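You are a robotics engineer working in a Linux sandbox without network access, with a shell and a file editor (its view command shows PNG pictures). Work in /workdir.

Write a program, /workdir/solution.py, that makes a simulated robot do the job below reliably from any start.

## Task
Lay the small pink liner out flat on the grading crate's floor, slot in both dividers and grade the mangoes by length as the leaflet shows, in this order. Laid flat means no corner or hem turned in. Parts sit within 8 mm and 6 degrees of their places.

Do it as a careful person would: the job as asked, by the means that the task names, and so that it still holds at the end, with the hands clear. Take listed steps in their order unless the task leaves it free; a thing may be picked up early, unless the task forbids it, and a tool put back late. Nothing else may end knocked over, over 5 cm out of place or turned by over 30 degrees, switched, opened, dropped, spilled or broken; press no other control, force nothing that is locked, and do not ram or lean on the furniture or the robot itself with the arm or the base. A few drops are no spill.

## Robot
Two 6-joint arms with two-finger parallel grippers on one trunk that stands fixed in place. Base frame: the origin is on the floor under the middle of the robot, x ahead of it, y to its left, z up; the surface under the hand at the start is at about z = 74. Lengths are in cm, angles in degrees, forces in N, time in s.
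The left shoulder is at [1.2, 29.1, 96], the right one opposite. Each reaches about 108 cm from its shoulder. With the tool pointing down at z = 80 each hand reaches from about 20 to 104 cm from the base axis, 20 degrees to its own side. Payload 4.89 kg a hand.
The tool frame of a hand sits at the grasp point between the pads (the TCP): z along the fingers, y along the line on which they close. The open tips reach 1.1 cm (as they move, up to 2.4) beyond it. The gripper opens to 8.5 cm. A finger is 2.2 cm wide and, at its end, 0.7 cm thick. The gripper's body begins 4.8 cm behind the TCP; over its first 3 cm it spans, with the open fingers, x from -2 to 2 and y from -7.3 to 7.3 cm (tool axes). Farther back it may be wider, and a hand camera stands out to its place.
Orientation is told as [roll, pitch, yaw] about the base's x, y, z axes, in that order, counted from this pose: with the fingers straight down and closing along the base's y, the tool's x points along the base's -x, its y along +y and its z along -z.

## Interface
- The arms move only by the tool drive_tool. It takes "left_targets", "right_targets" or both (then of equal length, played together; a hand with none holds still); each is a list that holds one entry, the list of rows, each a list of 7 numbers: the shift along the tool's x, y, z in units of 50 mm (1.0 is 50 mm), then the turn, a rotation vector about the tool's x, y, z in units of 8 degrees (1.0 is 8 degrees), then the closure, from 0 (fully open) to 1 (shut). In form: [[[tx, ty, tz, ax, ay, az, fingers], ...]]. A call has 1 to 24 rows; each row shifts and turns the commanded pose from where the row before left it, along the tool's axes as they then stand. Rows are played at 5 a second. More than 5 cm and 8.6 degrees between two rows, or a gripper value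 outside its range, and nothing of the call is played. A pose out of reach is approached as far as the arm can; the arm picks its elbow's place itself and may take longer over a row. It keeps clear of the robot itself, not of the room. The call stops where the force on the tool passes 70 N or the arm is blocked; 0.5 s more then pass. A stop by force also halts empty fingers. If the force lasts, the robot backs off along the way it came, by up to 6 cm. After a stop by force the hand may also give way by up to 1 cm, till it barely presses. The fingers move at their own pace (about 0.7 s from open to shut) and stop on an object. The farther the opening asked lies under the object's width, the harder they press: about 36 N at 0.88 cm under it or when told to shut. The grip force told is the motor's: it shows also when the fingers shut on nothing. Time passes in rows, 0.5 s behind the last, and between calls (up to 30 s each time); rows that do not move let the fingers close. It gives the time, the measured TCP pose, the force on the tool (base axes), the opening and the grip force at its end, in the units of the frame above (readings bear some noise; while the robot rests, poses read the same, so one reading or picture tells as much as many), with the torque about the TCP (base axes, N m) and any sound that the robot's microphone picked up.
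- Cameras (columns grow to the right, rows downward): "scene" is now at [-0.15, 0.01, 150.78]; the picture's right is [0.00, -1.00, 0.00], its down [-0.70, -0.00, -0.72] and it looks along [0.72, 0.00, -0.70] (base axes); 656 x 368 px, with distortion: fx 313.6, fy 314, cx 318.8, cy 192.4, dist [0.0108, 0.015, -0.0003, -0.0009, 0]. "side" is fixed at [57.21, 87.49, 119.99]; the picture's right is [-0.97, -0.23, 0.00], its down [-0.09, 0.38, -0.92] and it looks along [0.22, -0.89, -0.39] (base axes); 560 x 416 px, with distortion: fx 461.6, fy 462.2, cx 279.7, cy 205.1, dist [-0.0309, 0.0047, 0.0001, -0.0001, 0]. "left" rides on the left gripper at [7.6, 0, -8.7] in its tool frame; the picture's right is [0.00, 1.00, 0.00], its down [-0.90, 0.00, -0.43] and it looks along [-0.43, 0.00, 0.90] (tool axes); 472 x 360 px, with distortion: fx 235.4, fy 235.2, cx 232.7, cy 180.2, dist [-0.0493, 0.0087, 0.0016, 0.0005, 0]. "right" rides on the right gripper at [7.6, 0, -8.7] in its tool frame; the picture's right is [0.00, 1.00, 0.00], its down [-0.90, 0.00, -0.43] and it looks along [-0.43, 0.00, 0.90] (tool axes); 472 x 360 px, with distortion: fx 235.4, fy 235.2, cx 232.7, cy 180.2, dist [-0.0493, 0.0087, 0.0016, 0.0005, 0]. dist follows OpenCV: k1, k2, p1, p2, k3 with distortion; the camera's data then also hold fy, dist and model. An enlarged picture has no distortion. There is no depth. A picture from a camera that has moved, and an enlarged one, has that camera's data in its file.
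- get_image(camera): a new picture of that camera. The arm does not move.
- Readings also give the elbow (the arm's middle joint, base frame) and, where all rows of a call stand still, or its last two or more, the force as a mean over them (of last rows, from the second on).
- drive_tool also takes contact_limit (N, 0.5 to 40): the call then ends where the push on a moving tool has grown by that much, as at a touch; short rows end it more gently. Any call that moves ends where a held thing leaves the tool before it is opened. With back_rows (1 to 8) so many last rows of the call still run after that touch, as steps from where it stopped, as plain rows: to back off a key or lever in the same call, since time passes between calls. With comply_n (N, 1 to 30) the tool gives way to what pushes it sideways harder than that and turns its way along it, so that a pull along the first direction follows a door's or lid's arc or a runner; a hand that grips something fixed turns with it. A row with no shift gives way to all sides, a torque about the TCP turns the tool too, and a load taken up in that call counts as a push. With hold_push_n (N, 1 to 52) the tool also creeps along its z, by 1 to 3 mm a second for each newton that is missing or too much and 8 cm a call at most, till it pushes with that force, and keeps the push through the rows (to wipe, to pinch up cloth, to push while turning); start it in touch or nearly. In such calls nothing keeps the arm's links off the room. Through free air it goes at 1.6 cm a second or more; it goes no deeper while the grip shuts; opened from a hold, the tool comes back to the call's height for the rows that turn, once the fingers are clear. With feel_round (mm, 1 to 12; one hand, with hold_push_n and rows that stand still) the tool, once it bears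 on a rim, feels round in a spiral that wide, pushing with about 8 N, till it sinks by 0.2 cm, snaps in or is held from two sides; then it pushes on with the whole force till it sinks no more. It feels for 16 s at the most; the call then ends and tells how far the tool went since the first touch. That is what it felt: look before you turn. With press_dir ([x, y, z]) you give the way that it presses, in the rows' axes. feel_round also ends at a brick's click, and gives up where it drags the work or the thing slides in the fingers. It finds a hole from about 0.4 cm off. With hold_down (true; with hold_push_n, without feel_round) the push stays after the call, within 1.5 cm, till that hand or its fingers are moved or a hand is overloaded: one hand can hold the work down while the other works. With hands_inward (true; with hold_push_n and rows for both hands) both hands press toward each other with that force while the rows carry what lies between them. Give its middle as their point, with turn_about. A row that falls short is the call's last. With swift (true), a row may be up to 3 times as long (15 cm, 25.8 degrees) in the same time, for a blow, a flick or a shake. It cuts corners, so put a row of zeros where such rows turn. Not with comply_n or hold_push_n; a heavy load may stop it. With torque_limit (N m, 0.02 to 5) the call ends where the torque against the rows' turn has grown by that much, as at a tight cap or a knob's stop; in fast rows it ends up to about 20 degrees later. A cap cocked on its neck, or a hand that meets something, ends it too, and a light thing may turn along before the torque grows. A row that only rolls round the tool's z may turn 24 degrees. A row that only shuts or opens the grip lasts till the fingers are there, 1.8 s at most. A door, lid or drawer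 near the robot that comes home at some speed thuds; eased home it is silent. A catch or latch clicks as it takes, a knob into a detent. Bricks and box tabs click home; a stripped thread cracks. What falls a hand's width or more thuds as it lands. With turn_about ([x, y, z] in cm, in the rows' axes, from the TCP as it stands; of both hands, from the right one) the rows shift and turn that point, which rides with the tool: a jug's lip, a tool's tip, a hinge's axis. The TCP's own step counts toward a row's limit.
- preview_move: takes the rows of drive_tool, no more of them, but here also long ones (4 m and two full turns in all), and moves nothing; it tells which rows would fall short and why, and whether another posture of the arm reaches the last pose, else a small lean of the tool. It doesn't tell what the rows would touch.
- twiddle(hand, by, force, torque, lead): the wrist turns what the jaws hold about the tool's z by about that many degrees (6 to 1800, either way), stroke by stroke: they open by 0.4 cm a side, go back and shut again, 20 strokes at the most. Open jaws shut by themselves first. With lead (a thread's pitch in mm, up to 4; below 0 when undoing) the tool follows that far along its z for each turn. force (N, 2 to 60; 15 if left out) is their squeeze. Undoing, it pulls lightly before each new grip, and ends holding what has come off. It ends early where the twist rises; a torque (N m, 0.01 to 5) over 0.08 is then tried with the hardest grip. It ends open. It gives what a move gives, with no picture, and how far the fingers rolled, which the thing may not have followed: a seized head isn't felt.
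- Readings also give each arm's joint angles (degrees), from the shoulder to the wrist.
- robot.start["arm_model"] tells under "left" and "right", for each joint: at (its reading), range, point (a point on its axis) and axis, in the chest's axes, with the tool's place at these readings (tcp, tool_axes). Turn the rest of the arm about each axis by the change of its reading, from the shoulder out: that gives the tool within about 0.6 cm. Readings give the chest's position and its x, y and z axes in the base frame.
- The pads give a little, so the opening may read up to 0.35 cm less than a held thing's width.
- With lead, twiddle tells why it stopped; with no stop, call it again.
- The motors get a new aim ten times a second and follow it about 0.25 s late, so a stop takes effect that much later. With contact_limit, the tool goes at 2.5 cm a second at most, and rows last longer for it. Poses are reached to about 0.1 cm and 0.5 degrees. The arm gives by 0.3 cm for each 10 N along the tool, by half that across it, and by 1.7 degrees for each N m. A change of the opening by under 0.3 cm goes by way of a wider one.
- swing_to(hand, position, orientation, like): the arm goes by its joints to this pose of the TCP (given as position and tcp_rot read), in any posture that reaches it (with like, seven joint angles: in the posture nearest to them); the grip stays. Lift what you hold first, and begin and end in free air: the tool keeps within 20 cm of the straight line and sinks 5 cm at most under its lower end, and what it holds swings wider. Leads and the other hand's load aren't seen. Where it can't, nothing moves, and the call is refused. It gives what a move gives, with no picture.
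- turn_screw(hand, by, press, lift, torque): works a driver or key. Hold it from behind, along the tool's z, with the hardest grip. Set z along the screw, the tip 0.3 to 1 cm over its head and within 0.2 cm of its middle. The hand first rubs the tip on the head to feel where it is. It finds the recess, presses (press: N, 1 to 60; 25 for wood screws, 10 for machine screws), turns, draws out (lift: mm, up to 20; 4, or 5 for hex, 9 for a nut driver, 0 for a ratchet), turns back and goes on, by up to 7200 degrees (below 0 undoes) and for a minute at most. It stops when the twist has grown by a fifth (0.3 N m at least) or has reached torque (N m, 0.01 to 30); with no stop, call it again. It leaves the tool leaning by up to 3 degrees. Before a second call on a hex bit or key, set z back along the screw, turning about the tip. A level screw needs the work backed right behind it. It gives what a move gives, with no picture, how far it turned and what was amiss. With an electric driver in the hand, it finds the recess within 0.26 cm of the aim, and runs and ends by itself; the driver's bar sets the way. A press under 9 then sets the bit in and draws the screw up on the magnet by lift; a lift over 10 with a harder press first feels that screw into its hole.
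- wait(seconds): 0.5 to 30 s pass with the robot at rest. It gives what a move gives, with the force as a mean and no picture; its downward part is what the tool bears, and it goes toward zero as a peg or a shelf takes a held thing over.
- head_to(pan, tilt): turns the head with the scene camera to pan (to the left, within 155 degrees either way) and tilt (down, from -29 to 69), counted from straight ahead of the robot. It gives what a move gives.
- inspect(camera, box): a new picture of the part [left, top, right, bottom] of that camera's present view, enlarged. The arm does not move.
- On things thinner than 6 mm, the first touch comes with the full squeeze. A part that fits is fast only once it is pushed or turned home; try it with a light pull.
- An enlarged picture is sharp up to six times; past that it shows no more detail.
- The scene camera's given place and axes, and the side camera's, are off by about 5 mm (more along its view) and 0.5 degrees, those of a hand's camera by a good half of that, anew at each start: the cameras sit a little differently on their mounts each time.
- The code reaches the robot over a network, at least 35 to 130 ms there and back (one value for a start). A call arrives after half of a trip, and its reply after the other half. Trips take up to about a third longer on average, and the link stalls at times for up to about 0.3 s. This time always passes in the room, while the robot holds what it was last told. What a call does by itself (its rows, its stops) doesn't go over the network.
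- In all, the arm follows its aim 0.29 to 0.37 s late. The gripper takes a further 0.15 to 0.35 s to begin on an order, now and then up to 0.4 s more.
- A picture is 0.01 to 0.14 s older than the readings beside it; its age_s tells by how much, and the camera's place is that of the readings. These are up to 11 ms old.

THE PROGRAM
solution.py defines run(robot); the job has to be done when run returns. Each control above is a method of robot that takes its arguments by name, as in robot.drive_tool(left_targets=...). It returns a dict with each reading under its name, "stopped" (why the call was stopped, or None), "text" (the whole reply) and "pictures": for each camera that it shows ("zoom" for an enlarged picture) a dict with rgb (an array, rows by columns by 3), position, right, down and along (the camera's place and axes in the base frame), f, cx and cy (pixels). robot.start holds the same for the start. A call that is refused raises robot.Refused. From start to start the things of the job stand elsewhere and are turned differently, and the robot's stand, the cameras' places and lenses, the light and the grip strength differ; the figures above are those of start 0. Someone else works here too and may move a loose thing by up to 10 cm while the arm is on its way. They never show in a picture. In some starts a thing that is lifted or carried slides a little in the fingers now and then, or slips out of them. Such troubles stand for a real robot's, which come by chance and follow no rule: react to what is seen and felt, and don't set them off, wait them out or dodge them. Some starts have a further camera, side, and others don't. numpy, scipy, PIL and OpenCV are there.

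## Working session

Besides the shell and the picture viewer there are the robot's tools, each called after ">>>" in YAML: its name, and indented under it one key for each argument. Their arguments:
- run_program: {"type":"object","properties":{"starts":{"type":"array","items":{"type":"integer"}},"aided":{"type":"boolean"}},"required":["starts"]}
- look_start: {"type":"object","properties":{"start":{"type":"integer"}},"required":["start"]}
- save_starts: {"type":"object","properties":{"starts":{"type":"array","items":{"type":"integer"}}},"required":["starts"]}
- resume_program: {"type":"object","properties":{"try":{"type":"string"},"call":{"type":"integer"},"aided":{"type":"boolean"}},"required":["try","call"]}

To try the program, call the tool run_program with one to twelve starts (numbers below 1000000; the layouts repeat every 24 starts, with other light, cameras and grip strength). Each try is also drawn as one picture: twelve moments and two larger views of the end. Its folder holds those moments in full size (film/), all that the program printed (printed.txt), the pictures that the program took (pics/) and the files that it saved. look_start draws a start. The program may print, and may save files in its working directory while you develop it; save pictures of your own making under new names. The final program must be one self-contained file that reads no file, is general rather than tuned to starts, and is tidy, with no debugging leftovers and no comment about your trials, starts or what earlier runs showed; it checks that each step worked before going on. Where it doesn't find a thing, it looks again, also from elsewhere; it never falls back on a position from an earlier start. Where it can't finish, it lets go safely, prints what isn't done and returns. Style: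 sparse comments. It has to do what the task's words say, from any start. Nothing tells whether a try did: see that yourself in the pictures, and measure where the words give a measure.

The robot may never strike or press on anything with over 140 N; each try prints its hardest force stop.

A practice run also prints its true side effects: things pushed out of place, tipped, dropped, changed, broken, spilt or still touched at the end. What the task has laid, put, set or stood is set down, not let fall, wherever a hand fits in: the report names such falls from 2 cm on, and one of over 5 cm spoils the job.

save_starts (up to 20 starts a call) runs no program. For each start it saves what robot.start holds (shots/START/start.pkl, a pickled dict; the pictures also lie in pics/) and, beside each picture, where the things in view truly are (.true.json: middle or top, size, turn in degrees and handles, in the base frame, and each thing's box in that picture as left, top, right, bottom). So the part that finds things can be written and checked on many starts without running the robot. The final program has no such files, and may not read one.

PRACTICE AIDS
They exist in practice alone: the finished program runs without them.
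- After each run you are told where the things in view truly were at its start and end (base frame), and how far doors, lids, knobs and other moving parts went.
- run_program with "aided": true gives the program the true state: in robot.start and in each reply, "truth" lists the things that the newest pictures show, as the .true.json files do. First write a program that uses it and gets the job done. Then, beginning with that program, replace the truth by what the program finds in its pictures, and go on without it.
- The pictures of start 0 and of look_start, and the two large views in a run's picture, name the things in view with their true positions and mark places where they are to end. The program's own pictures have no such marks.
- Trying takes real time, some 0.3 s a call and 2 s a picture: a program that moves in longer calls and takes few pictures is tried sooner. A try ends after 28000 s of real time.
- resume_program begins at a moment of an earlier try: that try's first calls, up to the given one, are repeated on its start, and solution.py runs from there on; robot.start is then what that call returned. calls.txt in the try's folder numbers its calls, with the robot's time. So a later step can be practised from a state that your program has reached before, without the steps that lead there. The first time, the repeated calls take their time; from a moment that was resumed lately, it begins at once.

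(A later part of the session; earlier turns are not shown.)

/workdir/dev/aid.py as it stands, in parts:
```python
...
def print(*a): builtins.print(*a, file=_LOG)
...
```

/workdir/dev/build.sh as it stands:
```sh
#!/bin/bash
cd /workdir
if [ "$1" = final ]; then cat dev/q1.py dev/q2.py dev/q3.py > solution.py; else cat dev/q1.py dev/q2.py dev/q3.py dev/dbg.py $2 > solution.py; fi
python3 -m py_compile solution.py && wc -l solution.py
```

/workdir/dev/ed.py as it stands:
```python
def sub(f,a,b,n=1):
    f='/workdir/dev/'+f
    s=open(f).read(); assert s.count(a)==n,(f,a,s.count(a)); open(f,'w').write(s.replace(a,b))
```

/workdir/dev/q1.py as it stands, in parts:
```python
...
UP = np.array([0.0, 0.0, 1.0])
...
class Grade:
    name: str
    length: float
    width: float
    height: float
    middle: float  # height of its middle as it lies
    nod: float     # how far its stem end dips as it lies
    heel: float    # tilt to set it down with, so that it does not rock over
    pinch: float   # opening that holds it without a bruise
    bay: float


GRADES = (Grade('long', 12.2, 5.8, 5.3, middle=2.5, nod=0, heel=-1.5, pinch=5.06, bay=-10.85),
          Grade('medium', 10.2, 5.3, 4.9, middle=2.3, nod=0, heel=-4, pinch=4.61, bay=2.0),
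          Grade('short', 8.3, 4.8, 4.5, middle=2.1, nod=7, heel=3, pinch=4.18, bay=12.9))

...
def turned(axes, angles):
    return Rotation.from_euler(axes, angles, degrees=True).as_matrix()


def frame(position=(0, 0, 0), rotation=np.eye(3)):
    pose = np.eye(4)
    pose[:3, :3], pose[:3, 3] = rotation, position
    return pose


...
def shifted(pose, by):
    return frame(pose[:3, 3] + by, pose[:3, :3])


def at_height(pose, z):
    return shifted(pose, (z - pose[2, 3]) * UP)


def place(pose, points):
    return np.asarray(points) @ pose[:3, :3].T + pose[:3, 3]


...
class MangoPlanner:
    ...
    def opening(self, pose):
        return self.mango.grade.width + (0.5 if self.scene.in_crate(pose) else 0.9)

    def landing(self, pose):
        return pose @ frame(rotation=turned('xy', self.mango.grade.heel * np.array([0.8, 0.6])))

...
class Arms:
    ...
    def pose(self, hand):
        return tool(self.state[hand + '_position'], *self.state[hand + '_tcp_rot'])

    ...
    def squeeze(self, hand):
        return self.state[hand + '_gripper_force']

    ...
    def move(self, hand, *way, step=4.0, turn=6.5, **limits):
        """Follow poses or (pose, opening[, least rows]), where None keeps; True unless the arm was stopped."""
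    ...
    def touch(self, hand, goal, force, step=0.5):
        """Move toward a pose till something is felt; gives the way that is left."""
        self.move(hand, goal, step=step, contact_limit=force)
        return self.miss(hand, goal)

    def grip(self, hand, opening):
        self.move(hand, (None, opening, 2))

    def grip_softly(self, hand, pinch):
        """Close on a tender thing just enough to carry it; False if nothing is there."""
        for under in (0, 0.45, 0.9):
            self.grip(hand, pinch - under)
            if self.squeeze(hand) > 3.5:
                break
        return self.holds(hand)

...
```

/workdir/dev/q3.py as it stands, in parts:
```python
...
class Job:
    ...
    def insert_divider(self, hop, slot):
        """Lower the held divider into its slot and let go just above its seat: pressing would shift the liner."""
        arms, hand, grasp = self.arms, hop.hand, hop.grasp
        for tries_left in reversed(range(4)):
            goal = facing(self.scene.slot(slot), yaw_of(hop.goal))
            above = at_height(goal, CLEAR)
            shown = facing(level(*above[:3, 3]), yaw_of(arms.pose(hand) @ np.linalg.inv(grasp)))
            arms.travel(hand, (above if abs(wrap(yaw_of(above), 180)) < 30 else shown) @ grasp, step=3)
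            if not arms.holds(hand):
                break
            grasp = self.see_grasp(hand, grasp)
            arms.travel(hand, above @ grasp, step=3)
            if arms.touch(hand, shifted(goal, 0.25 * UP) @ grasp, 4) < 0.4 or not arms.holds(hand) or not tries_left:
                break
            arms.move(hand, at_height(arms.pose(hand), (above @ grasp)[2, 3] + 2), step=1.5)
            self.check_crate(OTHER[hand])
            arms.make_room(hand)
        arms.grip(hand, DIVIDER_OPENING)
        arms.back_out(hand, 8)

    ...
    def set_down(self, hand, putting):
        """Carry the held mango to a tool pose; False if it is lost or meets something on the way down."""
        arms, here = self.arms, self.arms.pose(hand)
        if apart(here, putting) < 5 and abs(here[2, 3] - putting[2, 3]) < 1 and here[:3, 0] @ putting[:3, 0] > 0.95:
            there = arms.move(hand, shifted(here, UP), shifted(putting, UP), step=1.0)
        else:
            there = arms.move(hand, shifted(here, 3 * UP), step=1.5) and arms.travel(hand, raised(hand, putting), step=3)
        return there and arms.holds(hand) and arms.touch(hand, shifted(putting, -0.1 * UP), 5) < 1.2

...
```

```bash
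cd /workdir/dev; python3 - <<'EOF'
from ed import sub
sub('q1.py', """    heel: float    # tilt to set it down with, so that it does not rock over
""", """    heel: tuple    # roll and pitch to set it down with, so that it does not rock over
""")
sub('q1.py', "heel=-1.5, pinch=5.06", "heel=(-3, 0.5), pinch=4.96")
sub('q1.py', "heel=-4, pinch=4.61", "heel=(-3, 0.5), pinch=4.53")
sub('q1.py', "heel=3, pinch=4.18", "heel=(2.4, 1.8), pinch=4.14")
sub('q1.py', "turned('xy', self.mango.grade.heel * np.array([0.8, 0.6]))", "turned('xy', self.mango.grade.heel)")
sub('q1.py', """def place(pose, points):
""", """def rocked(pose, angle):
    \"\"\"A tool pose turned about the line on which the fingers close.\"\"\"
    return pose @ frame(rotation=turned('y', angle))


def place(pose, points):
""")
sub('q1.py', """        \"\"\"Close on a tender thing just enough to carry it; False if nothing is there.\"\"\"
        for under in (0, 0.45, 0.9):
            self.grip(hand, pinch - under)
            if self.squeeze(hand) > 3.5:
                break
""", """        \"\"\"Close slowly on a tender thing, just enough to carry it; False if nothing is there.\"\"\"
        here, openings = self.pose(hand), pinch + np.linspace(1.1, -0.8, 20)
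        for stage in np.split(openings, (12, 16)):
            # The wrist rocks a little, since in still rows such small steps would go by way of a wider opening.
            self.move(hand, *((rocked(here, 1.2 * (k % 2)), opening) for k, opening in enumerate(stage, 1)))
            if self.squeeze(hand) > 3.5:
                break
""")
sub('q3.py', "arms.touch(hand, shifted(putting, -0.1 * UP), 5) < 1.2", "arms.touch(hand, shifted(putting, -0.3 * UP), 5) < 1.4")
EOF
cat > x11.py <<'EOF'


def run(robot):
    a = Arms(robot); hand = 'left'; a.asked[hand] = 0
    def rep(tag):
        t = [t for t in robot.get_image(camera='scene')['truth'] if 'floor' in t['name']]
        print(tag, a.state[hand + '_position'], a.state[hand + '_force'], a.state['stopped'], [(x['top'], x['yaw']) for x in t])
    rep('start'); here = a.pose(hand)
    for n in range(4):
        a.move(hand, *((shifted(rocked(here, 3 * (-1) ** k), 0.25 * k * UP), None, 2) for k in range(4 * n + 1, 4 * n + 5)))
        rep('rock')
    a.move(hand, shifted(here, 7 * UP), step=1.5); rep('up')
EOF
cat q1.py x11.py > ../solution.py; sed -n 96,104p ../runs/046_start204/calls.txt
```

```text
96 203.7 s drive_tool
97 204.8 s drive_tool
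98 204.8 s get_image
99 206.1 s drive_tool
100 210.5 s drive_tool
101 213.0 s drive_tool
102 217.3 s drive_tool
103 220.5 s drive_tool
104 220.5 s get_image
```

>>> resume_program:
  try: "046_start204"
  call: 100
  aided: true

```text
start 204: the program ran to its end; ended at 221 s after 11 calls; force stops 0; side effects: grade divider0 is still touched; picture: runs/068_start204/film.png
truly, at the start (base frame, cm): small pink liner middle [80.0, 35.5, 74.1], its own corners [[63.9, 24.5, 74.0], [96.8, 25.7, 74.0], [96.1, 46.5, 74.0], [63.1, 45.4, 74.0]], 100% lying open; grading crate's floor top [79.0, -8.0, 74.8], turned -90.0 degrees; crate divider middle [88.7, 21.0, 79.1], turned -12.0 degrees; crate divider middle [88.0, 17.5, 79.1], turned -12.0 degrees; long netted mango middle [70.7, -33.4, 76.5], turned 6.0 degrees; long netted mango middle [93.3, -44.1, 76.5], turned 177.0 degrees; long netted mango middle [80.7, -53.8, 76.5], turned -19.0 degrees; medium netted mango middle [84.3, -35.1, 76.3], turned -178.0 degrees; medium netted mango middle [68.2, -44.1, 76.3], turned 2.0 degrees; medium netted mango middle [98.0, -53.1, 76.3], turned 12.0 degrees; short netted mango middle [97.0, -33.3, 76.1], turned 1.0 degrees; short netted mango middle [80.4, -43.9, 76.1], turned 174.0 degrees; short netted mango middle [68.1, -57.4, 76.1], turned -180.0 degrees; grading crate middle [79.0, -8.0, 79.5], turned -90.0 degrees
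truly, at the end (base frame, cm): small pink liner middle [79.2, -7.9, 74.9], its own corners [[68.7, 8.5, 74.8], [68.9, -24.5, 74.8], [89.9, -24.3, 74.8], [89.5, 8.7, 74.8]], 100% lying open; grading crate's floor top [79.3, -7.9, 74.8], turned -90.0 degrees; crate divider middle [79.8, -4.0, 90.2], turned 1.0 degrees; crate divider middle [79.3, -15.9, 79.5], turned 0.0 degrees; long netted mango middle [70.7, -33.4, 76.5], turned 6.0 degrees; long netted mango middle [93.3, -44.1, 76.5], turned 177.0 degrees; long netted mango middle [80.7, -53.8, 76.5], turned -19.0 degrees; medium netted mango middle [84.3, -35.1, 76.3], turned -178.0 degrees; medium netted mango middle [68.2, -44.1, 76.3], turned 2.0 degrees; medium netted mango middle [98.0, -53.1, 76.3], turned 12.0 degrees; short netted mango middle [97.0, -33.3, 76.1], turned 1.0 degrees; short netted mango middle [80.4, -43.9, 76.1], turned 174.0 degrees; short netted mango middle [68.1, -57.4, 76.1], turned -180.0 degrees; grading crate middle [79.3, -7.9, 79.5], turned -90.0 degrees; divider holder middle [88.3, 19.1, 75.1], turned -11.0 degrees; grading leaflet middle [112.6, -10.7, 87.3], turned -90.0 degrees
start [79.87, -4.03, 87.54] [-1.3, 0.1, -4.5] stopped in row 19 (left hand): the force on the tool changed by as much as was asked; the commanded pose now lies on the row's line, as far along as the tool got [([79.3, -7.8, 74.8], -90.0)]
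rock [79.77, -4.11, 88.79] [-0.1, 1.2, -0.4] None [([78.8, -8.0, 74.8], -89.0)]
rock [79.83, -3.99, 89.46] [0.7, 0.2, -0.4] None [([79.4, -7.9, 74.8], -90.0)]
rock [79.97, -4.17, 90.58] [0.9, 0.0, -1.1] None [([79.3, -8.0, 74.8], -90.0)]
rock [79.84, -3.96, 91.36] [-0.4, -0.5, -0.9] None [([79.3, -7.9, 74.8], -90.0)]
up [79.94, -4.03, 94.55] [-0.2, 0.4, -0.3] None [([79.3, -7.9, 74.8], -90.0)]
```

```bash
cd /workdir/dev; python3 - <<'EOF'
from ed import sub
sub('q3.py', """            arms.move(hand, at_height(arms.pose(hand), (above @ grasp)[2, 3] + 2), step=1.5)
""", """            # A jammed divider is rocked free, or it would take the crate up with it.
            stuck = arms.pose(hand)
            rocking = [(shifted(rocked(stuck, 3 * (-1) ** k), 0.25 * k * UP), None, 2) for k in range(2, 11)]
            arms.move(hand, *rocking, at_height(stuck, (above @ grasp)[2, 3] + 2), step=1.5)
""")
EOF
./build.sh; cat score.py; python3 score.py 046
```

```text
1364 solution.py
import sys,re,glob; sys.path.insert(0,'/workdir/dev')
from vt import *
for r in sorted(glob.glob('/workdir/runs/%s_*'%sys.argv[1])):
    L=pickle.load(open(r+'/log.pkl','rb')); T=L[-1]['truth']; C=tcrate(T); log=open(r+'/log.txt').read()
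    if C is None: print(r[-9:],'no truth'); continue
    out=[]
    for t in T:
        if 'mango' in t['name']:
            g=[g for g in GRADES if t['name'].startswith(g.name)][0]; x,y,_=local(C,t['centre'])
            out.append((np.hypot(x-g.bay,min(abs(y-r) for r in ROWS)),abs(wrap(t['yaw']-yaw_of(C))),t['tilt']-(16 if g.name=='short' else 6)))
    o=np.array(out); lin=[t for t in T if 'liner' in t['name']][0]; K=local(C,np.array(lin['own_corners'])); d=K[1]+K[2]-K[0]-K[3]
    print(r.split('start')[1],'n%d'%len(o),'pos %.2f yaw %.1f tilt %d'%(o[:,0].max(),o[:,1].max(),abs(o[:,2]).max()),'| liner %.2f %.1f'%(np.hypot(*K.mean(0)[:2]),wrap(np.degrees(np.arctan2(d[1],d[0])),180)),
      '| carries',log.count('CARRY ')-log.count('CARRY FAILED'),'failed',log.count('CARRY FAILED'),'left',log.count('left the tool'),'slides',log.count('touch slide'),'div',log.count('take_divider ('),'pics',len(L),open(r+'/printed.txt').read().strip()[-60:])
200 n9 pos 0.34 yaw 2.0 tilt 11 | liner 0.25 -1.0 | carries 11 failed 0 left 0 slides 2 div 2 pics 62 
201 n9 pos 0.36 yaw 2.0 tilt 8 | liner 0.10 -0.1 | carries 12 failed 0 left 0 slides 2 div 2 pics 67 
202 n9 pos 0.35 yaw 3.0 tilt 2 | liner 0.05 -0.7 | carries 12 failed 0 left 0 slides 2 div 2 pics 68 
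203 n9 pos 0.32 yaw 2.0 tilt 11 | liner 0.25 -0.3 | carries 14 failed 0 left 0 slides 2 div 2 pics 73 
204 n9 pos 97.97 yaw 102.0 tilt 0 | liner 0.24 -1.1 | carries 0 failed 0 left 0 slides 2 div 2 pics 31 e dividers, grading the mangoes (the crate cannot be found).
205 n9 pos 0.48 yaw 2.0 tilt 2 | liner 0.16 0.1 | carries 11 failed 0 left 0 slides 2 div 3 pics 64 
206 n9 pos 0.50 yaw 2.0 tilt 8 | liner 0.20 -0.4 | carries 18 failed 0 left 0 slides 2 div 2 pics 85 
207 n9 pos 0.36 yaw 2.0 tilt 9 | liner 0.51 0.0 | carries 10 failed 0 left 0 slides 2 div 2 pics 62 
208 n9 pos 0.34 yaw 2.0 tilt 11 | liner 0.31 0.0 | carries 15 failed 0 left 1 slides 2 div 2 pics 74 
209 n9 pos 0.39 yaw 2.0 tilt 2 | liner 0.27 -0.1 | carries 18 failed 0 left 0 slides 2 div 3 pics 83 
210 n9 pos 0.36 yaw 2.0 tilt 7 | liner 0.18 0.1 | carries 15 failed 0 left 0 slides 3 div 2 pics 74 
211 n9 pos 0.36 yaw 4.0 tilt 15 | liner 0.17 0.5 | carries 11 failed 0 left 0 slides 2 div 2 pics 65 
```

>>> run_program:
  starts: [204,211,142,136,218,219,220,221,222,223,213,215]
  aided: true

```text
start 204: the program ran to its end; ended at 705 s after 302 calls; force stops 0; side effects: none; picture: runs/069_start204/film.png
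truly, at the start (base frame, cm): small pink liner middle [80.0, 35.5, 74.1], its own corners [[63.9, 24.5, 74.0], [96.8, 25.7, 74.0], [96.1, 46.5, 74.0], [63.1, 45.4, 74.0]], 100% lying open; grading crate's floor top [79.0, -8.0, 74.8], turned -90.0 degrees; crate divider middle [88.7, 21.0, 79.1], turned -12.0 degrees; crate divider middle [88.0, 17.5, 79.1], turned -12.0 degrees; long netted mango middle [70.7, -33.4, 76.5], turned 6.0 degrees; long netted mango middle [93.3, -44.1, 76.5], turned 177.0 degrees; long netted mango middle [80.7, -53.8, 76.5], turned -19.0 degrees; medium netted mango middle [84.3, -35.1, 76.3], turned -178.0 degrees; medium netted mango middle [68.2, -44.1, 76.3], turned 2.0 degrees; medium netted mango middle [98.0, -53.1, 76.3], turned 12.0 degrees; short netted mango middle [97.0, -33.3, 76.1], turned 1.0 degrees; short netted mango middle [80.4, -43.9, 76.1], turned 174.0 degrees; short netted mango middle [68.1, -57.4, 76.1], turned -180.0 degrees; grading crate middle [79.0, -8.0, 79.5], turned -90.0 degrees
truly, at the end (base frame, cm): small pink liner middle [79.4, -7.6, 74.9], its own corners [[69.4, 9.1, 74.8], [68.5, -23.9, 74.8], [89.5, -24.4, 74.8], [90.3, 8.6, 74.8]], 100% lying open; grading crate's floor top [79.0, -8.0, 74.8], turned -90.0 degrees; crate divider middle [79.2, -4.0, 79.5], turned 0.0 degrees; crate divider middle [79.2, -15.8, 79.5], turned 0.0 degrees; long netted mango middle [79.0, 3.1, 77.3], turned -89.0 degrees; long netted mango middle [71.2, 3.0, 77.3], turned -93.0 degrees; long netted mango middle [86.6, 3.1, 77.3], turned -91.0 degrees; medium netted mango middle [71.7, -10.2, 77.1], turned -88.0 degrees; medium netted mango middle [86.6, -9.9, 77.1], turned -90.0 degrees; medium netted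 mango middle [78.8, -10.0, 77.1], turned -91.0 degrees; short netted mango middle [79.2, -20.6, 76.9], turned -93.0 degrees; short netted mango middle [86.8, -20.6, 76.9], turned -90.0 degrees; short netted mango middle [71.6, -20.5, 76.9], turned -90.0 degrees

start 211: the program ran to its end; ended at 870 s after 353 calls; force stops 0; side effects: grade short1 broken; picture: runs/069_start211/film.png
truly, at the start (base frame, cm): small pink liner middle [80.0, 30.5, 74.1], its own corners [[63.9, 19.5, 74.0], [96.9, 20.6, 74.0], [96.1, 41.5, 74.0], [63.2, 40.4, 74.0]], 100% lying open; grading crate's floor top [79.0, -13.0, 74.8], turned -90.0 degrees; crate divider middle [74.5, 17.0, 79.1], turned -3.0 degrees; crate divider middle [74.3, 13.4, 79.1], turned -3.0 degrees; long netted mango middle [69.7, -40.2, 76.5], turned 2.0 degrees; long netted mango middle [94.5, -49.4, 76.5], turned 176.0 degrees; long netted mango middle [80.1, -59.7, 76.5], turned 2.0 degrees; medium netted mango middle [84.4, -38.9, 76.3], turned -174.0 degrees; medium netted mango middle [69.1, -48.4, 76.3], turned -6.0 degrees; medium netted mango middle [97.1, -58.9, 76.3], turned 22.0 degrees; short netted mango middle [102.4, -39.4, 76.1], turned -5.0 degrees; short netted mango middle [81.1, -50.6, 76.1], turned 173.0 degrees; short netted mango middle [67.3, -59.5, 76.1], turned 178.0 degrees; divider holder middle [74.4, 15.2, 75.1], turned -3.0 degrees; grading crate middle [79.0, -13.0, 79.5], turned -90.0 degrees
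truly, at the end (base frame, cm): small pink liner middle [78.8, -13.2, 74.9], its own corners [[68.5, 3.4, 75.0], [68.2, -29.6, 74.8], [89.2, -29.8, 74.8], [89.4, 3.2, 75.1]], 100% lying open; grading crate's floor top [79.0, -13.0, 74.8], turned -90.0 degrees; crate divider middle [78.8, -9.1, 79.5], turned 0.0 degrees; crate divider middle [78.8, -20.9, 79.5], turned 0.0 degrees; long netted mango middle [78.7, -1.9, 77.3], turned -88.0 degrees; long netted mango middle [71.3, -2.3, 77.3], turned -91.0 degrees; long netted mango middle [86.3, -1.8, 77.3], turned -86.0 degrees; medium netted mango middle [71.4, -15.0, 77.1], turned -89.0 degrees; medium netted mango middle [86.3, -15.0, 77.1], turned -87.0 degrees; medium netted mango middle [78.9, -15.2, 77.1], turned -90.0 degrees; short netted mango middle [79.1, -26.0, 76.9], turned -90.0 degrees; short netted mango middle [87.0, -26.0, 76.9], turned -90.0 degrees; short netted mango middle [71.7, -26.0, 76.9], turned -89.0 degrees

start 142: the program ran to its end; ended at 821 s after 331 calls; force stops 0; side effects: grade medium0 broken; picture: runs/069_start142/film.png
truly, at the start (base frame, cm): small pink liner middle [80.0, 35.5, 74.1], its own corners [[63.9, 24.5, 74.0], [96.8, 25.7, 74.0], [96.1, 46.5, 74.0], [63.1, 45.4, 74.0]], 100% lying open; grading crate's floor top [79.0, -8.0, 74.8], turned -90.0 degrees; crate divider middle [79.4, 20.0, 79.1], turned -7.0 degrees; crate divider middle [78.9, 16.4, 79.1], turned -7.0 degrees; long netted mango middle [69.3, -33.8, 76.5], turned -4.0 degrees; long netted mango middle [93.8, -44.2, 76.5], turned 178.0 degrees; long netted mango middle [80.7, -53.6, 76.5], turned -5.0 degrees; medium netted mango middle [82.8, -33.5, 76.3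], turned 177.0 degrees; medium netted mango middle [68.1, -43.3, 76.3], turned 1.0 degrees; medium netted mango middle [98.8, -53.7, 76.3], turned -23.0 degrees; short netted mango middle [98.2, -35.2, 76.1], turned 13.0 degrees; short netted mango middle [81.1, -44.2, 76.1], turned -177.0 degrees; short netted mango middle [67.9, -56.4, 76.1], turned -174.0 degrees; grading crate middle [79.0, -8.0, 79.5], turned -90.0 degrees; divider holder middle [79.1, 18.2, 75.1], turned -7.0 degrees
truly, at the end (base frame, cm): small pink liner middle [79.2, -8.1, 74.8], its own corners [[68.6, 8.3, 74.8], [68.9, -24.7, 74.8], [89.9, -24.5, 74.8], [89.6, 8.5, 74.8]], 100% lying open; grading crate's floor top [79.0, -8.1, 74.8], turned -90.0 degrees; crate divider middle [79.1, -4.2, 79.5], turned 0.0 degrees; crate divider middle [79.2, -15.9, 79.5], turned 0.0 degrees; long netted mango middle [78.9, 3.1, 77.3], turned -90.0 degrees; long netted mango middle [71.6, 2.9, 77.3], turned -89.0 degrees; long netted mango middle [86.4, 2.9, 77.3], turned -92.0 degrees; medium netted mango middle [79.0, -9.9, 77.1], turned -89.0 degrees; medium netted mango middle [71.6, -9.8, 77.1], turned -90.0 degrees; medium netted mango middle [86.4, -10.1, 77.1], turned -89.0 degrees; short netted mango middle [79.0, -20.7, 76.9], turned -90.0 degrees; short netted mango middle [86.8, -21.1, 76.9], turned -90.0 degrees; short netted mango middle [71.7, -20.9, 76.9], turned -90.0 degrees

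start 136: the program ran to its end; ended at 852 s after 346 calls; force stops 0; side effects: none; picture: runs/069_start136/film.png
truly, at the start (base frame, cm): small pink liner middle [80.0, 40.5, 74.1], its own corners [[63.9, 29.5, 74.0], [96.9, 30.6, 74.0], [96.1, 51.5, 74.0], [63.2, 50.4, 74.0]], 100% lying open; grading crate's floor top [80.1, -4.1, 74.8], turned -179.0 degrees; crate divider middle [76.3, 18.8, 79.1], turned 9.0 degrees; crate divider middle [76.8, 15.3, 79.1], turned 9.0 degrees; long netted mango middle [69.2, -27.8, 76.5], turned 24.0 degrees; long netted mango middle [96.2, -39.6, 76.5], turned 176.0 degrees; long netted mango middle [80.3, -47.8, 76.5], turned -3.0 degrees; medium netted mango middle [83.6, -28.6, 76.3], turned 173.0 degrees; medium netted mango middle [67.9, -38.3, 76.3], turned -3.0 degrees; medium netted mango middle [98.0, -51.4, 76.3], turned 8.0 degrees; short netted mango middle [102.2, -28.0, 76.1], turned -33.0 degrees; short netted mango middle [80.1, -38.0, 76.1], turned 178.0 degrees; short netted mango middle [65.1, -49.0, 76.1], turned 175.0 degrees; grading crate middle [80.1, -4.1, 79.5], turned -179.0 degrees; divider holder middle [76.6, 17.1, 75.1], turned 9.0 degrees
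truly, at the end (base frame, cm): small pink liner middle [80.3, -3.9, 74.8], its own corners [[64.0, -14.7, 74.8], [97.0, -14.2, 74.8], [96.7, 6.8, 74.8], [63.7, 6.3, 74.8]], 100% lying open; grading crate's floor top [80.2, -4.1, 74.8], turned -179.0 degrees; crate divider middle [72.3, -4.3, 79.5], turned -89.0 degrees; crate divider middle [84.2, -4.3, 79.5], turned -89.0 degrees; long netted mango middle [91.0, -11.3, 77.3], turned -176.0 degrees; long netted mango middle [90.8, 3.5, 77.3], turned -179.0 degrees; long netted mango middle [90.9, -4.0, 77.3], turned -180.0 degrees; medium netted mango middle [78.2, 3.4, 77.1], turned 180.0 degrees; medium netted mango middle [78.3, -11.4, 77.1], turned 179.0 degrees; medium netted mango middle [77.9, -4.2, 77.1], turned -179.0 degrees; short netted mango middle [66.9, -4.4, 76.9], turned 179.0 degrees; short netted mango middle [67.3, -11.9, 76.9], turned -179.0 degrees; short netted mango middle [66.9, 3.1, 76.9], turned 179.0 degrees

start 218: the program ran to its end; ended at 325 s after 178 calls; force stops 0; side effects: none; picture: runs/069_start218/film.png
truly, at the start (base frame, cm): small pink liner middle [85.0, 40.5, 74.1], its own corners [[68.9, 29.5, 74.0], [101.8, 30.7, 74.0], [101.1, 51.5, 74.0], [68.1, 50.4, 74.0]], 100% lying open; grading crate's floor top [84.0, -3.0, 74.8], turned -90.0 degrees; crate divider middle [79.5, 24.7, 79.1], turned -3.0 degrees; crate divider middle [79.3, 21.1, 79.1], turned -3.0 degrees; long netted mango middle [74.9, -29.1, 76.5], turned -1.0 degrees; long netted mango middle [98.8, -39.2, 76.5], turned 178.0 degrees; long netted mango middle [85.8, -50.1, 76.5], turned 5.0 degrees; medium netted mango middle [89.1, -29.1, 76.3], turned 173.0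 degrees; medium netted mango middle [73.2, -37.9, 76.3], turned -2.0 degrees; medium netted mango middle [100.4, -47.3, 76.3], turned 3.0 degrees; short netted mango middle [107.6, -26.9, 76.1], turned 22.0 degrees; short netted mango middle [85.2, -38.0, 76.1], turned -165.0 degrees; short netted mango middle [71.4, -46.8, 76.1], turned -161.0 degrees; divider holder middle [79.4, 22.9, 75.1], turned -3.0 degrees; grading crate middle [84.0, -3.0, 79.5], turned -90.0 degrees
truly, at the end (base frame, cm): small pink liner middle [83.8, -3.2, 75.0], its own corners [[73.4, 13.3, 74.8], [73.3, -19.7, 74.8], [94.3, -19.7, 74.8], [94.2, 13.3, 75.7]], 100% lying open; grading crate's floor top [84.0, -3.0, 74.8], turned -90.0 degrees; crate divider middle [81.0, 31.8, 74.2], turned -8.0 degrees; crate divider middle [84.0, -10.9, 79.5], turned 0.0 degrees; long netted mango middle [74.9, -29.1, 76.5], turned -1.0 degrees; long netted mango middle [98.8, -39.2, 76.5], turned 178.0 degrees; long netted mango middle [85.8, -50.1, 76.5], turned 5.0 degrees; medium netted mango middle [89.1, -29.1, 76.3], turned 173.0 degrees; medium netted mango middle [73.2, -37.9, 76.3], turned -2.0 degrees; medium netted mango middle [100.4, -47.3, 76.3], turned 3.0 degrees; short netted mango middle [107.6, -26.9, 76.1], turned 22.0 degrees; short netted mango middle [85.2, -38.0, 76.1], turned -165.0 degrees; short netted mango middle [71.4, -46.8, 76.1], turned -161.0 degrees
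Not done: slotting in the dividers, grading the mangoes (a divider cannot be found standing).

start 219: the program ran to its end; ended at 1034 s after 398 calls; force stops 0; side effects: none; picture: runs/069_start219/film.png
truly, at the start (base frame, cm): small pink liner middle [80.0, 35.5, 74.1], its own corners [[63.9, 24.5, 74.0], [96.8, 25.7, 74.0], [96.1, 46.5, 74.0], [63.1, 45.4, 74.0]], 100% lying open; grading crate's floor top [79.0, -8.0, 74.8], turned -90.0 degrees; crate divider middle [82.4, 20.0, 79.1], turned -8.0 degrees; crate divider middle [81.9, 16.4, 79.1], turned -8.0 degrees; long netted mango middle [68.1, -34.4, 76.5], turned 5.0 degrees; long netted mango middle [102.9, -44.0, 76.5], turned -175.0 degrees; long netted mango middle [81.2, -52.9, 76.5], turned 2.0 degrees; medium netted mango middle [83.6, -33.5, 76.3], turned 179.0 degrees; medium netted mango middle [69.0, -43.3, 76.3], turned -1.0 degrees; medium netted mango middle [102.2, -53.4, 76.3], turned -15.0 degrees; short netted mango middle [99.2, -35.0, 76.1], turned -1.0 degrees; short netted mango middle [85.8, -41.7, 76.1], turned 169.0 degrees; short netted mango middle [66.8, -54.6, 76.1], turned 159.0 degrees; grading crate middle [79.0, -8.0, 79.5], turned -90.0 degrees
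truly, at the end (base frame, cm): small pink liner middle [78.7, -8.1, 74.9], its own corners [[68.3, 8.5, 74.8], [68.1, -24.5, 74.8], [89.1, -24.6, 74.8], [89.1, 8.4, 74.9]], 100% lying open; grading crate's floor top [79.0, -8.0, 74.8], turned -90.0 degrees; crate divider middle [78.9, -4.0, 79.5], turned 0.0 degrees; crate divider middle [78.8, -15.8, 79.5], turned 0.0 degrees; long netted mango middle [79.0, 2.9, 77.3], turned -89.0 degrees; long netted mango middle [86.9, 2.8, 77.3], turned -93.0 degrees; long netted mango middle [71.3, 2.9, 77.3], turned -90.0 degrees; medium netted mango middle [79.1, -9.8, 77.1], turned -91.0 degrees; medium netted mango middle [71.3, -10.3, 77.1], turned -89.0 degrees; medium netted mango middle [86.3, -10.2, 77.1], turned -92.0 degrees; short netted mango middle [79.0, -21.0, 76.9], turned -90.0 degrees; short netted mango middle [71.5, -21.0, 76.9], turned -90.0 degrees; short netted mango middle [86.6, -20.6, 76.9], turned -91.0 degrees

start 220: the program ran to its end; ended at 886 s after 342 calls; force stops 0; side effects: none; picture: runs/069_start220/film.png
truly, at the start (base frame, cm): small pink liner middle [85.0, 40.5, 74.1], its own corners [[68.9, 29.5, 74.0], [101.9, 30.6, 74.0], [101.1, 51.5, 74.0], [68.2, 50.4, 74.0]], 100% lying open; grading crate's floor top [84.0, -3.0, 74.8], turned -90.0 degrees; crate divider middle [80.6, 25.9, 79.1], turned -3.0 degrees; crate divider middle [80.5, 22.3, 79.1], turned -3.0 degrees; long netted mango middle [73.3, -30.3, 76.5], turned 3.0 degrees; long netted mango middle [98.8, -39.2, 76.5], turned 178.0 degrees; long netted mango middle [85.5, -50.9, 76.5], turned -17.0 degrees; medium netted mango middle [89.5, -30.9, 76.3], turned 179.0 degrees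; medium netted mango middle [73.2, -38.8, 76.3], turned -4.0 degrees; medium netted mango middle [102.5, -50.8, 76.3], turned 25.0 degrees; short netted mango middle [102.9, -29.6, 76.1], turned -15.0 degrees; short netted mango middle [86.2, -41.6, 76.1], turned -180.0 degrees; short netted mango middle [72.1, -46.9, 76.1], turned -180.0 degrees; grading crate middle [84.0, -3.0, 79.5], turned -90.0 degrees; divider holder middle [80.5, 24.1, 75.1], turned -3.0 degrees
truly, at the end (base frame, cm): small pink liner middle [83.9, -3.0, 74.9], its own corners [[73.6, 13.7, 74.8], [73.2, -19.3, 74.8], [94.1, -19.6, 74.8], [94.5, 13.4, 75.4]], 100% lying open; grading crate's floor top [84.0, -3.0, 74.8], turned -90.0 degrees; crate divider middle [84.0, 0.8, 79.5], turned 0.0 degrees; crate divider middle [84.0, -10.9, 79.5], turned 0.0 degrees; long netted mango middle [83.8, 7.8, 77.3], turned -90.0 degrees; long netted mango middle [91.5, 7.8, 77.3], turned -89.0 degrees; long netted mango middle [76.4, 8.0, 77.3], turned -89.0 degrees; medium netted mango middle [76.5, -5.3, 77.1], turned -88.0 degrees; medium netted mango middle [91.4, -4.9, 77.1], turned -92.0 degrees; medium netted mango middle [84.1, -5.0, 77.1], turned -90.0 degrees; short netted mango middle [84.2, -15.8, 76.9], turned -90.0 degrees; short netted mango middle [91.9, -16.0, 76.9], turned -91.0 degrees; short netted mango middle [76.6, -16.0, 76.9], turned -90.0 degrees

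start 221: the program ran to its end; ended at 935 s after 365 calls; force stops 0; side effects: none; picture: runs/069_start221/film.png
truly, at the start (base frame, cm): small pink liner middle [85.0, 40.5, 74.1], its own corners [[68.9, 29.5, 74.0], [101.8, 30.7, 74.0], [101.1, 51.5, 74.0], [68.1, 50.4, 74.0]], 100% lying open; grading crate's floor top [84.0, -3.0, 74.8], turned -90.0 degrees; crate divider middle [92.0, 25.2, 79.1], turned -5.0 degrees; crate divider middle [91.7, 21.6, 79.1], turned -5.0 degrees; long netted mango middle [74.5, -28.8, 76.5], turned 11.0 degrees; long netted mango middle [98.8, -39.2, 76.5], turned 178.0 degrees; long netted mango middle [85.1, -49.3, 76.5], turned -4.0 degrees; medium netted mango middle [89.1, -27.8, 76.3], turned -176.0 degrees; medium netted mango middle [73.8, -38.3, 76.3], turned 6.0 degrees; medium netted mango middle [102.9, -50.6, 76.3], turned 15.0 degrees; short netted mango middle [110.2, -27.8, 76.1], turned -4.0 degrees; short netted mango middle [85.9, -39.0, 76.1], turned -178.0 degrees; short netted mango middle [70.5, -51.7, 76.1], turned 173.0 degrees; grading crate middle [84.0, -3.0, 79.5], turned -90.0 degrees
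truly, at the end (base frame, cm): small pink liner middle [83.7, -2.8, 74.9], its own corners [[73.4, 13.9, 74.8], [73.0, -19.1, 74.8], [94.0, -19.4, 74.8], [94.2, 13.6, 74.8]], 100% lying open; grading crate's floor top [84.0, -2.9, 74.8], turned -90.0 degrees; crate divider middle [84.1, 1.1, 79.5], turned 0.0 degrees; crate divider middle [84.1, -10.7, 79.5], turned 0.0 degrees; long netted mango middle [84.0, 7.7, 77.4], turned -89.0 degrees; long netted mango middle [91.8, 8.0, 77.3], turned -90.0 degrees; long netted mango middle [76.5, 7.8, 77.3], turned -88.0 degrees; medium netted mango middle [84.0, -5.1, 77.1], turned -91.0 degrees; medium netted mango middle [76.6, -4.7, 77.1], turned -92.0 degrees; medium netted mango middle [91.7, -5.0, 77.1], turned -93.0 degrees; short netted mango middle [84.0, -15.7, 76.9], turned -91.0 degrees; short netted mango middle [91.9, -15.9, 76.9], turned -92.0 degrees; short netted mango middle [76.6, -15.7, 76.9], turned -91.0 degrees

start 222: the program ran to its end; ended at 746 s after 295 calls; force stops 0; side effects: none; picture: runs/069_start222/film.png
truly, at the start (base frame, cm): small pink liner middle [85.0, 35.5, 74.1], its own corners [[68.9, 24.5, 74.0], [101.8, 25.7, 74.0], [101.1, 46.5, 74.0], [68.1, 45.4, 74.0]], 100% lying open; grading crate's floor top [84.0, -8.0, 74.8], turned -90.0 degrees; crate divider middle [86.9, 21.8, 79.1], turned -6.0 degrees; crate divider middle [86.5, 18.3, 79.1], turned -6.0 degrees; long netted mango middle [74.2, -34.4, 76.5], turned 3.0 degrees; long netted mango middle [98.9, -43.9, 76.5], turned -176.0 degrees; long netted mango middle [85.4, -55.4, 76.5], turned 0.0 degrees; medium netted mango middle [89.5, -34.3, 76.3], turned 175.0 degrees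; medium netted mango middle [74.1, -44.2, 76.3], turned -3.0 degrees; medium netted mango middle [102.0, -54.8, 76.3], turned -10.0 degrees; short netted mango middle [108.7, -28.1, 76.1], turned -21.0 degrees; short netted mango middle [86.5, -42.6, 76.1], turned -174.0 degrees; short netted mango middle [71.0, -54.2, 76.1], turned 170.0 degrees; divider holder middle [86.7, 20.1, 75.1], turned -6.0 degrees; grading crate middle [84.0, -8.0, 79.5], turned -90.0 degrees
truly, at the end (base frame, cm): small pink liner middle [83.9, -8.1, 74.9], its own corners [[73.3, 8.4, 74.8], [73.5, -24.6, 74.8], [94.5, -24.4, 74.8], [94.0, 8.5, 75.0]], 100% lying open; grading crate's floor top [84.0, -8.0, 74.8], turned -90.0 degrees; crate divider middle [84.0, -4.1, 79.5], turned 0.0 degrees; crate divider middle [84.0, -15.9, 79.5], turned 0.0 degrees; long netted mango middle [84.0, 2.9, 77.3], turned -90.0 degrees; long netted mango middle [76.4, 2.8, 77.3], turned -90.0 degrees; long netted mango middle [91.4, 2.8, 77.3], turned -89.0 degrees; medium netted mango middle [76.4, -9.9, 77.1], turned -89.0 degrees; medium netted mango middle [91.4, -10.1, 77.1], turned -89.0 degrees; medium netted mango middle [83.9, -9.9, 77.1], turned -89.0 degrees; short netted mango middle [84.2, -20.9, 76.9], turned -92.0 degrees; short netted mango middle [76.6, -20.8, 76.9], turned -91.0 degrees; short netted mango middle [91.7, -21.0, 76.9], turned -90.0 degrees

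start 223: the program ran to its end; ended at 796 s after 329 calls; force stops 0; side effects: none; picture: runs/069_start223/film.png
truly, at the start (base frame, cm): small pink liner middle [80.0, 30.5, 74.1], its own corners [[63.9, 19.5, 74.0], [96.9, 20.6, 74.0], [96.1, 41.5, 74.0], [63.2, 40.4, 74.0]], 100% lying open; grading crate's floor top [79.0, -13.0, 74.8], turned -90.0 degrees; crate divider middle [90.6, 16.0, 79.1], turned 3.0 degrees; crate divider middle [90.8, 12.4, 79.1], turned 3.0 degrees; long netted mango middle [70.9, -38.4, 76.5], turned 3.0 degrees; long netted mango middle [93.1, -48.4, 76.5], turned -179.0 degrees; long netted mango middle [81.1, -60.1, 76.5], turned 3.0 degrees; medium netted mango middle [85.0, -39.7, 76.3], turned 178.0 degrees; medium netted mango middle [68.2, -48.0, 76.3], turned -6.0 degrees; medium netted mango middle [101.9, -59.4, 76.3], turned -3.0 degrees; short netted mango middle [99.6, -36.2, 76.1], turned 2.0 degrees; short netted mango middle [79.6, -49.4, 76.1], turned -180.0 degrees; short netted mango middle [65.5, -57.0, 76.1], turned 178.0 degrees; grading crate middle [79.0, -13.0, 79.5], turned -90.0 degrees
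truly, at the end (base frame, cm): small pink liner middle [79.1, -12.8, 74.8], its own corners [[68.5, 3.7, 74.8], [68.7, -29.3, 74.8], [89.7, -29.2, 74.8], [89.5, 3.8, 74.8]], 100% lying open; grading crate's floor top [79.0, -13.0, 74.8], turned -90.0 degrees; crate divider middle [79.1, -9.2, 79.5], turned 0.0 degrees; crate divider middle [78.9, -20.9, 79.5], turned 0.0 degrees; long netted mango middle [78.7, -2.2, 77.3], turned -89.0 degrees; long netted mango middle [71.6, -2.1, 77.3], turned -91.0 degrees; long netted mango middle [86.5, -2.1, 77.3], turned -90.0 degrees; medium netted mango middle [71.6, -14.8, 77.1], turned -92.0 degrees; medium netted mango middle [86.5, -15.2, 77.1], turned -91.0 degrees; medium netted mango middle [78.9, -14.9, 77.1], turned -90.0 degrees; short netted mango middle [78.9, -25.7, 76.9], turned -90.0 degrees; short netted mango middle [86.8, -25.9, 76.9], turned -91.0 degrees; short netted mango middle [71.7, -25.7, 76.9], turned -91.0 degrees

start 213: the program ran to its end; ended at 773 s after 309 calls; force stops 0; side effects: none; picture: runs/069_start213/film.png
truly, at the start (base frame, cm): small pink liner middle [80.0, 40.5, 74.1], its own corners [[63.9, 29.5, 74.0], [96.9, 30.6, 74.0], [96.1, 51.5, 74.0], [63.2, 50.4, 74.0]], 100% lying open; grading crate's floor top [79.0, -3.0, 74.8], turned -90.0 degrees; crate divider middle [89.5, 25.7, 79.1], turned 0.0 degrees; crate divider middle [89.5, 22.1, 79.1], turned 0.0 degrees; long netted mango middle [68.5, -28.5, 76.5], turned -2.0 degrees; long netted mango middle [95.7, -39.3, 76.5], turned 175.0 degrees; long netted mango middle [80.8, -49.6, 76.5], turned -1.0 degrees; medium netted mango middle [81.7, -27.9, 76.3], turned -180.0 degrees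; medium netted mango middle [66.8, -38.6, 76.3], turned -15.0 degrees; medium netted mango middle [101.3, -49.4, 76.3], turned 29.0 degrees; short netted mango middle [95.7, -30.4, 76.1], turned 2.0 degrees; short netted mango middle [79.2, -40.0, 76.1], turned -173.0 degrees; short netted mango middle [67.0, -51.2, 76.1], turned 175.0 degrees; grading crate middle [79.0, -3.0, 79.5], turned -90.0 degrees
truly, at the end (base frame, cm): small pink liner middle [78.9, -3.2, 74.9], its own corners [[68.3, 13.2, 74.8], [68.6, -19.8, 74.8], [89.6, -19.6, 74.8], [89.1, 13.4, 74.8]], 100% lying open; grading crate's floor top [79.0, -3.0, 74.8], turned -90.0 degrees; crate divider middle [78.9, 0.8, 79.5], turned 0.0 degrees; crate divider middle [79.0, -11.0, 79.5], turned 0.0 degrees; long netted mango middle [78.8, 8.0, 77.3], turned -90.0 degrees; long netted mango middle [71.4, 7.7, 77.3], turned -89.0 degrees; long netted mango middle [86.6, 8.0, 77.3], turned -90.0 degrees; medium netted mango middle [79.3, -5.2, 77.1], turned -89.0 degrees; medium netted mango middle [71.5, -4.9, 77.1], turned -90.0 degrees; medium netted mango middle [86.4, -4.9, 77.1], turned -89.0 degrees; short netted mango middle [79.2, -15.8, 76.9], turned -89.0 degrees; short netted mango middle [71.6, -16.0, 76.9], turned -91.0 degrees; short netted mango middle [86.7, -15.8, 76.9], turned -90.0 degrees

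start 215: the program ran to its end; ended at 861 s after 349 calls; force stops 0; side effects: none; picture: runs/069_start215/film.png
truly, at the start (base frame, cm): small pink liner middle [80.0, 40.5, 74.1], its own corners [[63.9, 29.5, 74.0], [96.8, 30.7, 74.0], [96.1, 51.5, 74.0], [63.1, 50.4, 74.0]], 100% lying open; grading crate's floor top [79.0, -3.0, 74.8], turned -90.0 degrees; crate divider middle [81.6, 24.6, 79.1], turned -3.0 degrees; crate divider middle [81.4, 21.0, 79.1], turned -3.0 degrees; long netted mango middle [70.5, -29.1, 76.5], turned -5.0 degrees; long netted mango middle [94.4, -38.9, 76.5], turned -178.0 degrees; long netted mango middle [80.9, -50.4, 76.5], turned 4.0 degrees; medium netted mango middle [84.7, -28.2, 76.3], turned -172.0 degrees; medium netted mango middle [68.9, -39.4, 76.3], turned 4.0 degrees; medium netted mango middle [99.1, -49.7, 76.3], turned -9.0 degrees; short netted mango middle [99.7, -24.9, 76.1], turned -10.0 degrees; short netted mango middle [81.9, -37.9, 76.1], turned -179.0 degrees; short netted mango middle [66.5, -48.8, 76.1], turned 165.0 degrees; grading crate middle [79.0, -3.0, 79.5], turned -90.0 degrees; divider holder middle [81.5, 22.8, 75.1], turned -3.0 degrees
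truly, at the end (base frame, cm): small pink liner middle [79.0, -3.2, 74.8], its own corners [[68.5, 13.4, 74.8], [68.4, -19.6, 74.8], [89.4, -19.7, 74.8], [89.5, 13.3, 74.8]], 100% lying open; grading crate's floor top [79.0, -3.0, 74.8], turned -90.0 degrees; crate divider middle [79.0, 0.9, 79.5], turned 0.0 degrees; crate divider middle [78.8, -10.9, 79.5], turned 0.0 degrees; long netted mango middle [78.6, 8.1, 77.3], turned -88.0 degrees; long netted mango middle [86.4, 8.0, 77.3], turned -91.0 degrees; long netted mango middle [71.5, 7.9, 77.3], turned -91.0 degrees; medium netted mango middle [79.1, -4.8, 77.1], turned -89.0 degrees; medium netted mango middle [71.5, -5.2, 77.1], turned -91.0 degrees; medium netted mango middle [86.4, -4.9, 77.1], turned -90.0 degrees; short netted mango middle [78.8, -15.9, 76.9], turned -91.0 degrees; short netted mango middle [71.5, -15.8, 76.9], turned -92.0 degrees; short netted mango middle [86.7, -15.9, 76.9], turned -91.0 degrees
```

```bash
cd /workdir; ls; ls runs | tail -20; wc -l dev/q1.py dev/q2.py dev/q3.py; cat dev/build.sh
```

```text
__pycache__
dev
pics
runs
shots
solution.py
start0
066_start204
067_start124
067_start136
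067_start140
067_start142
067_start205
067_start211
068_start204
069_start136
069_start142
069_start204
069_start211
069_start213
069_start215
069_start218
069_start219
069_start220
069_start221
069_start222
069_start223
  521 dev/q1.py
  385 dev/q2.py
  362 dev/q3.py
 1268 total
#!/bin/bash
cd /workdir
if [ "$1" = final ]; then cat dev/q1.py dev/q2.py dev/q3.py > solution.py; else cat dev/q1.py dev/q2.py dev/q3.py dev/dbg.py $2 > solution.py; fi
python3 -m py_compile solution.py && wc -l solution.py
```

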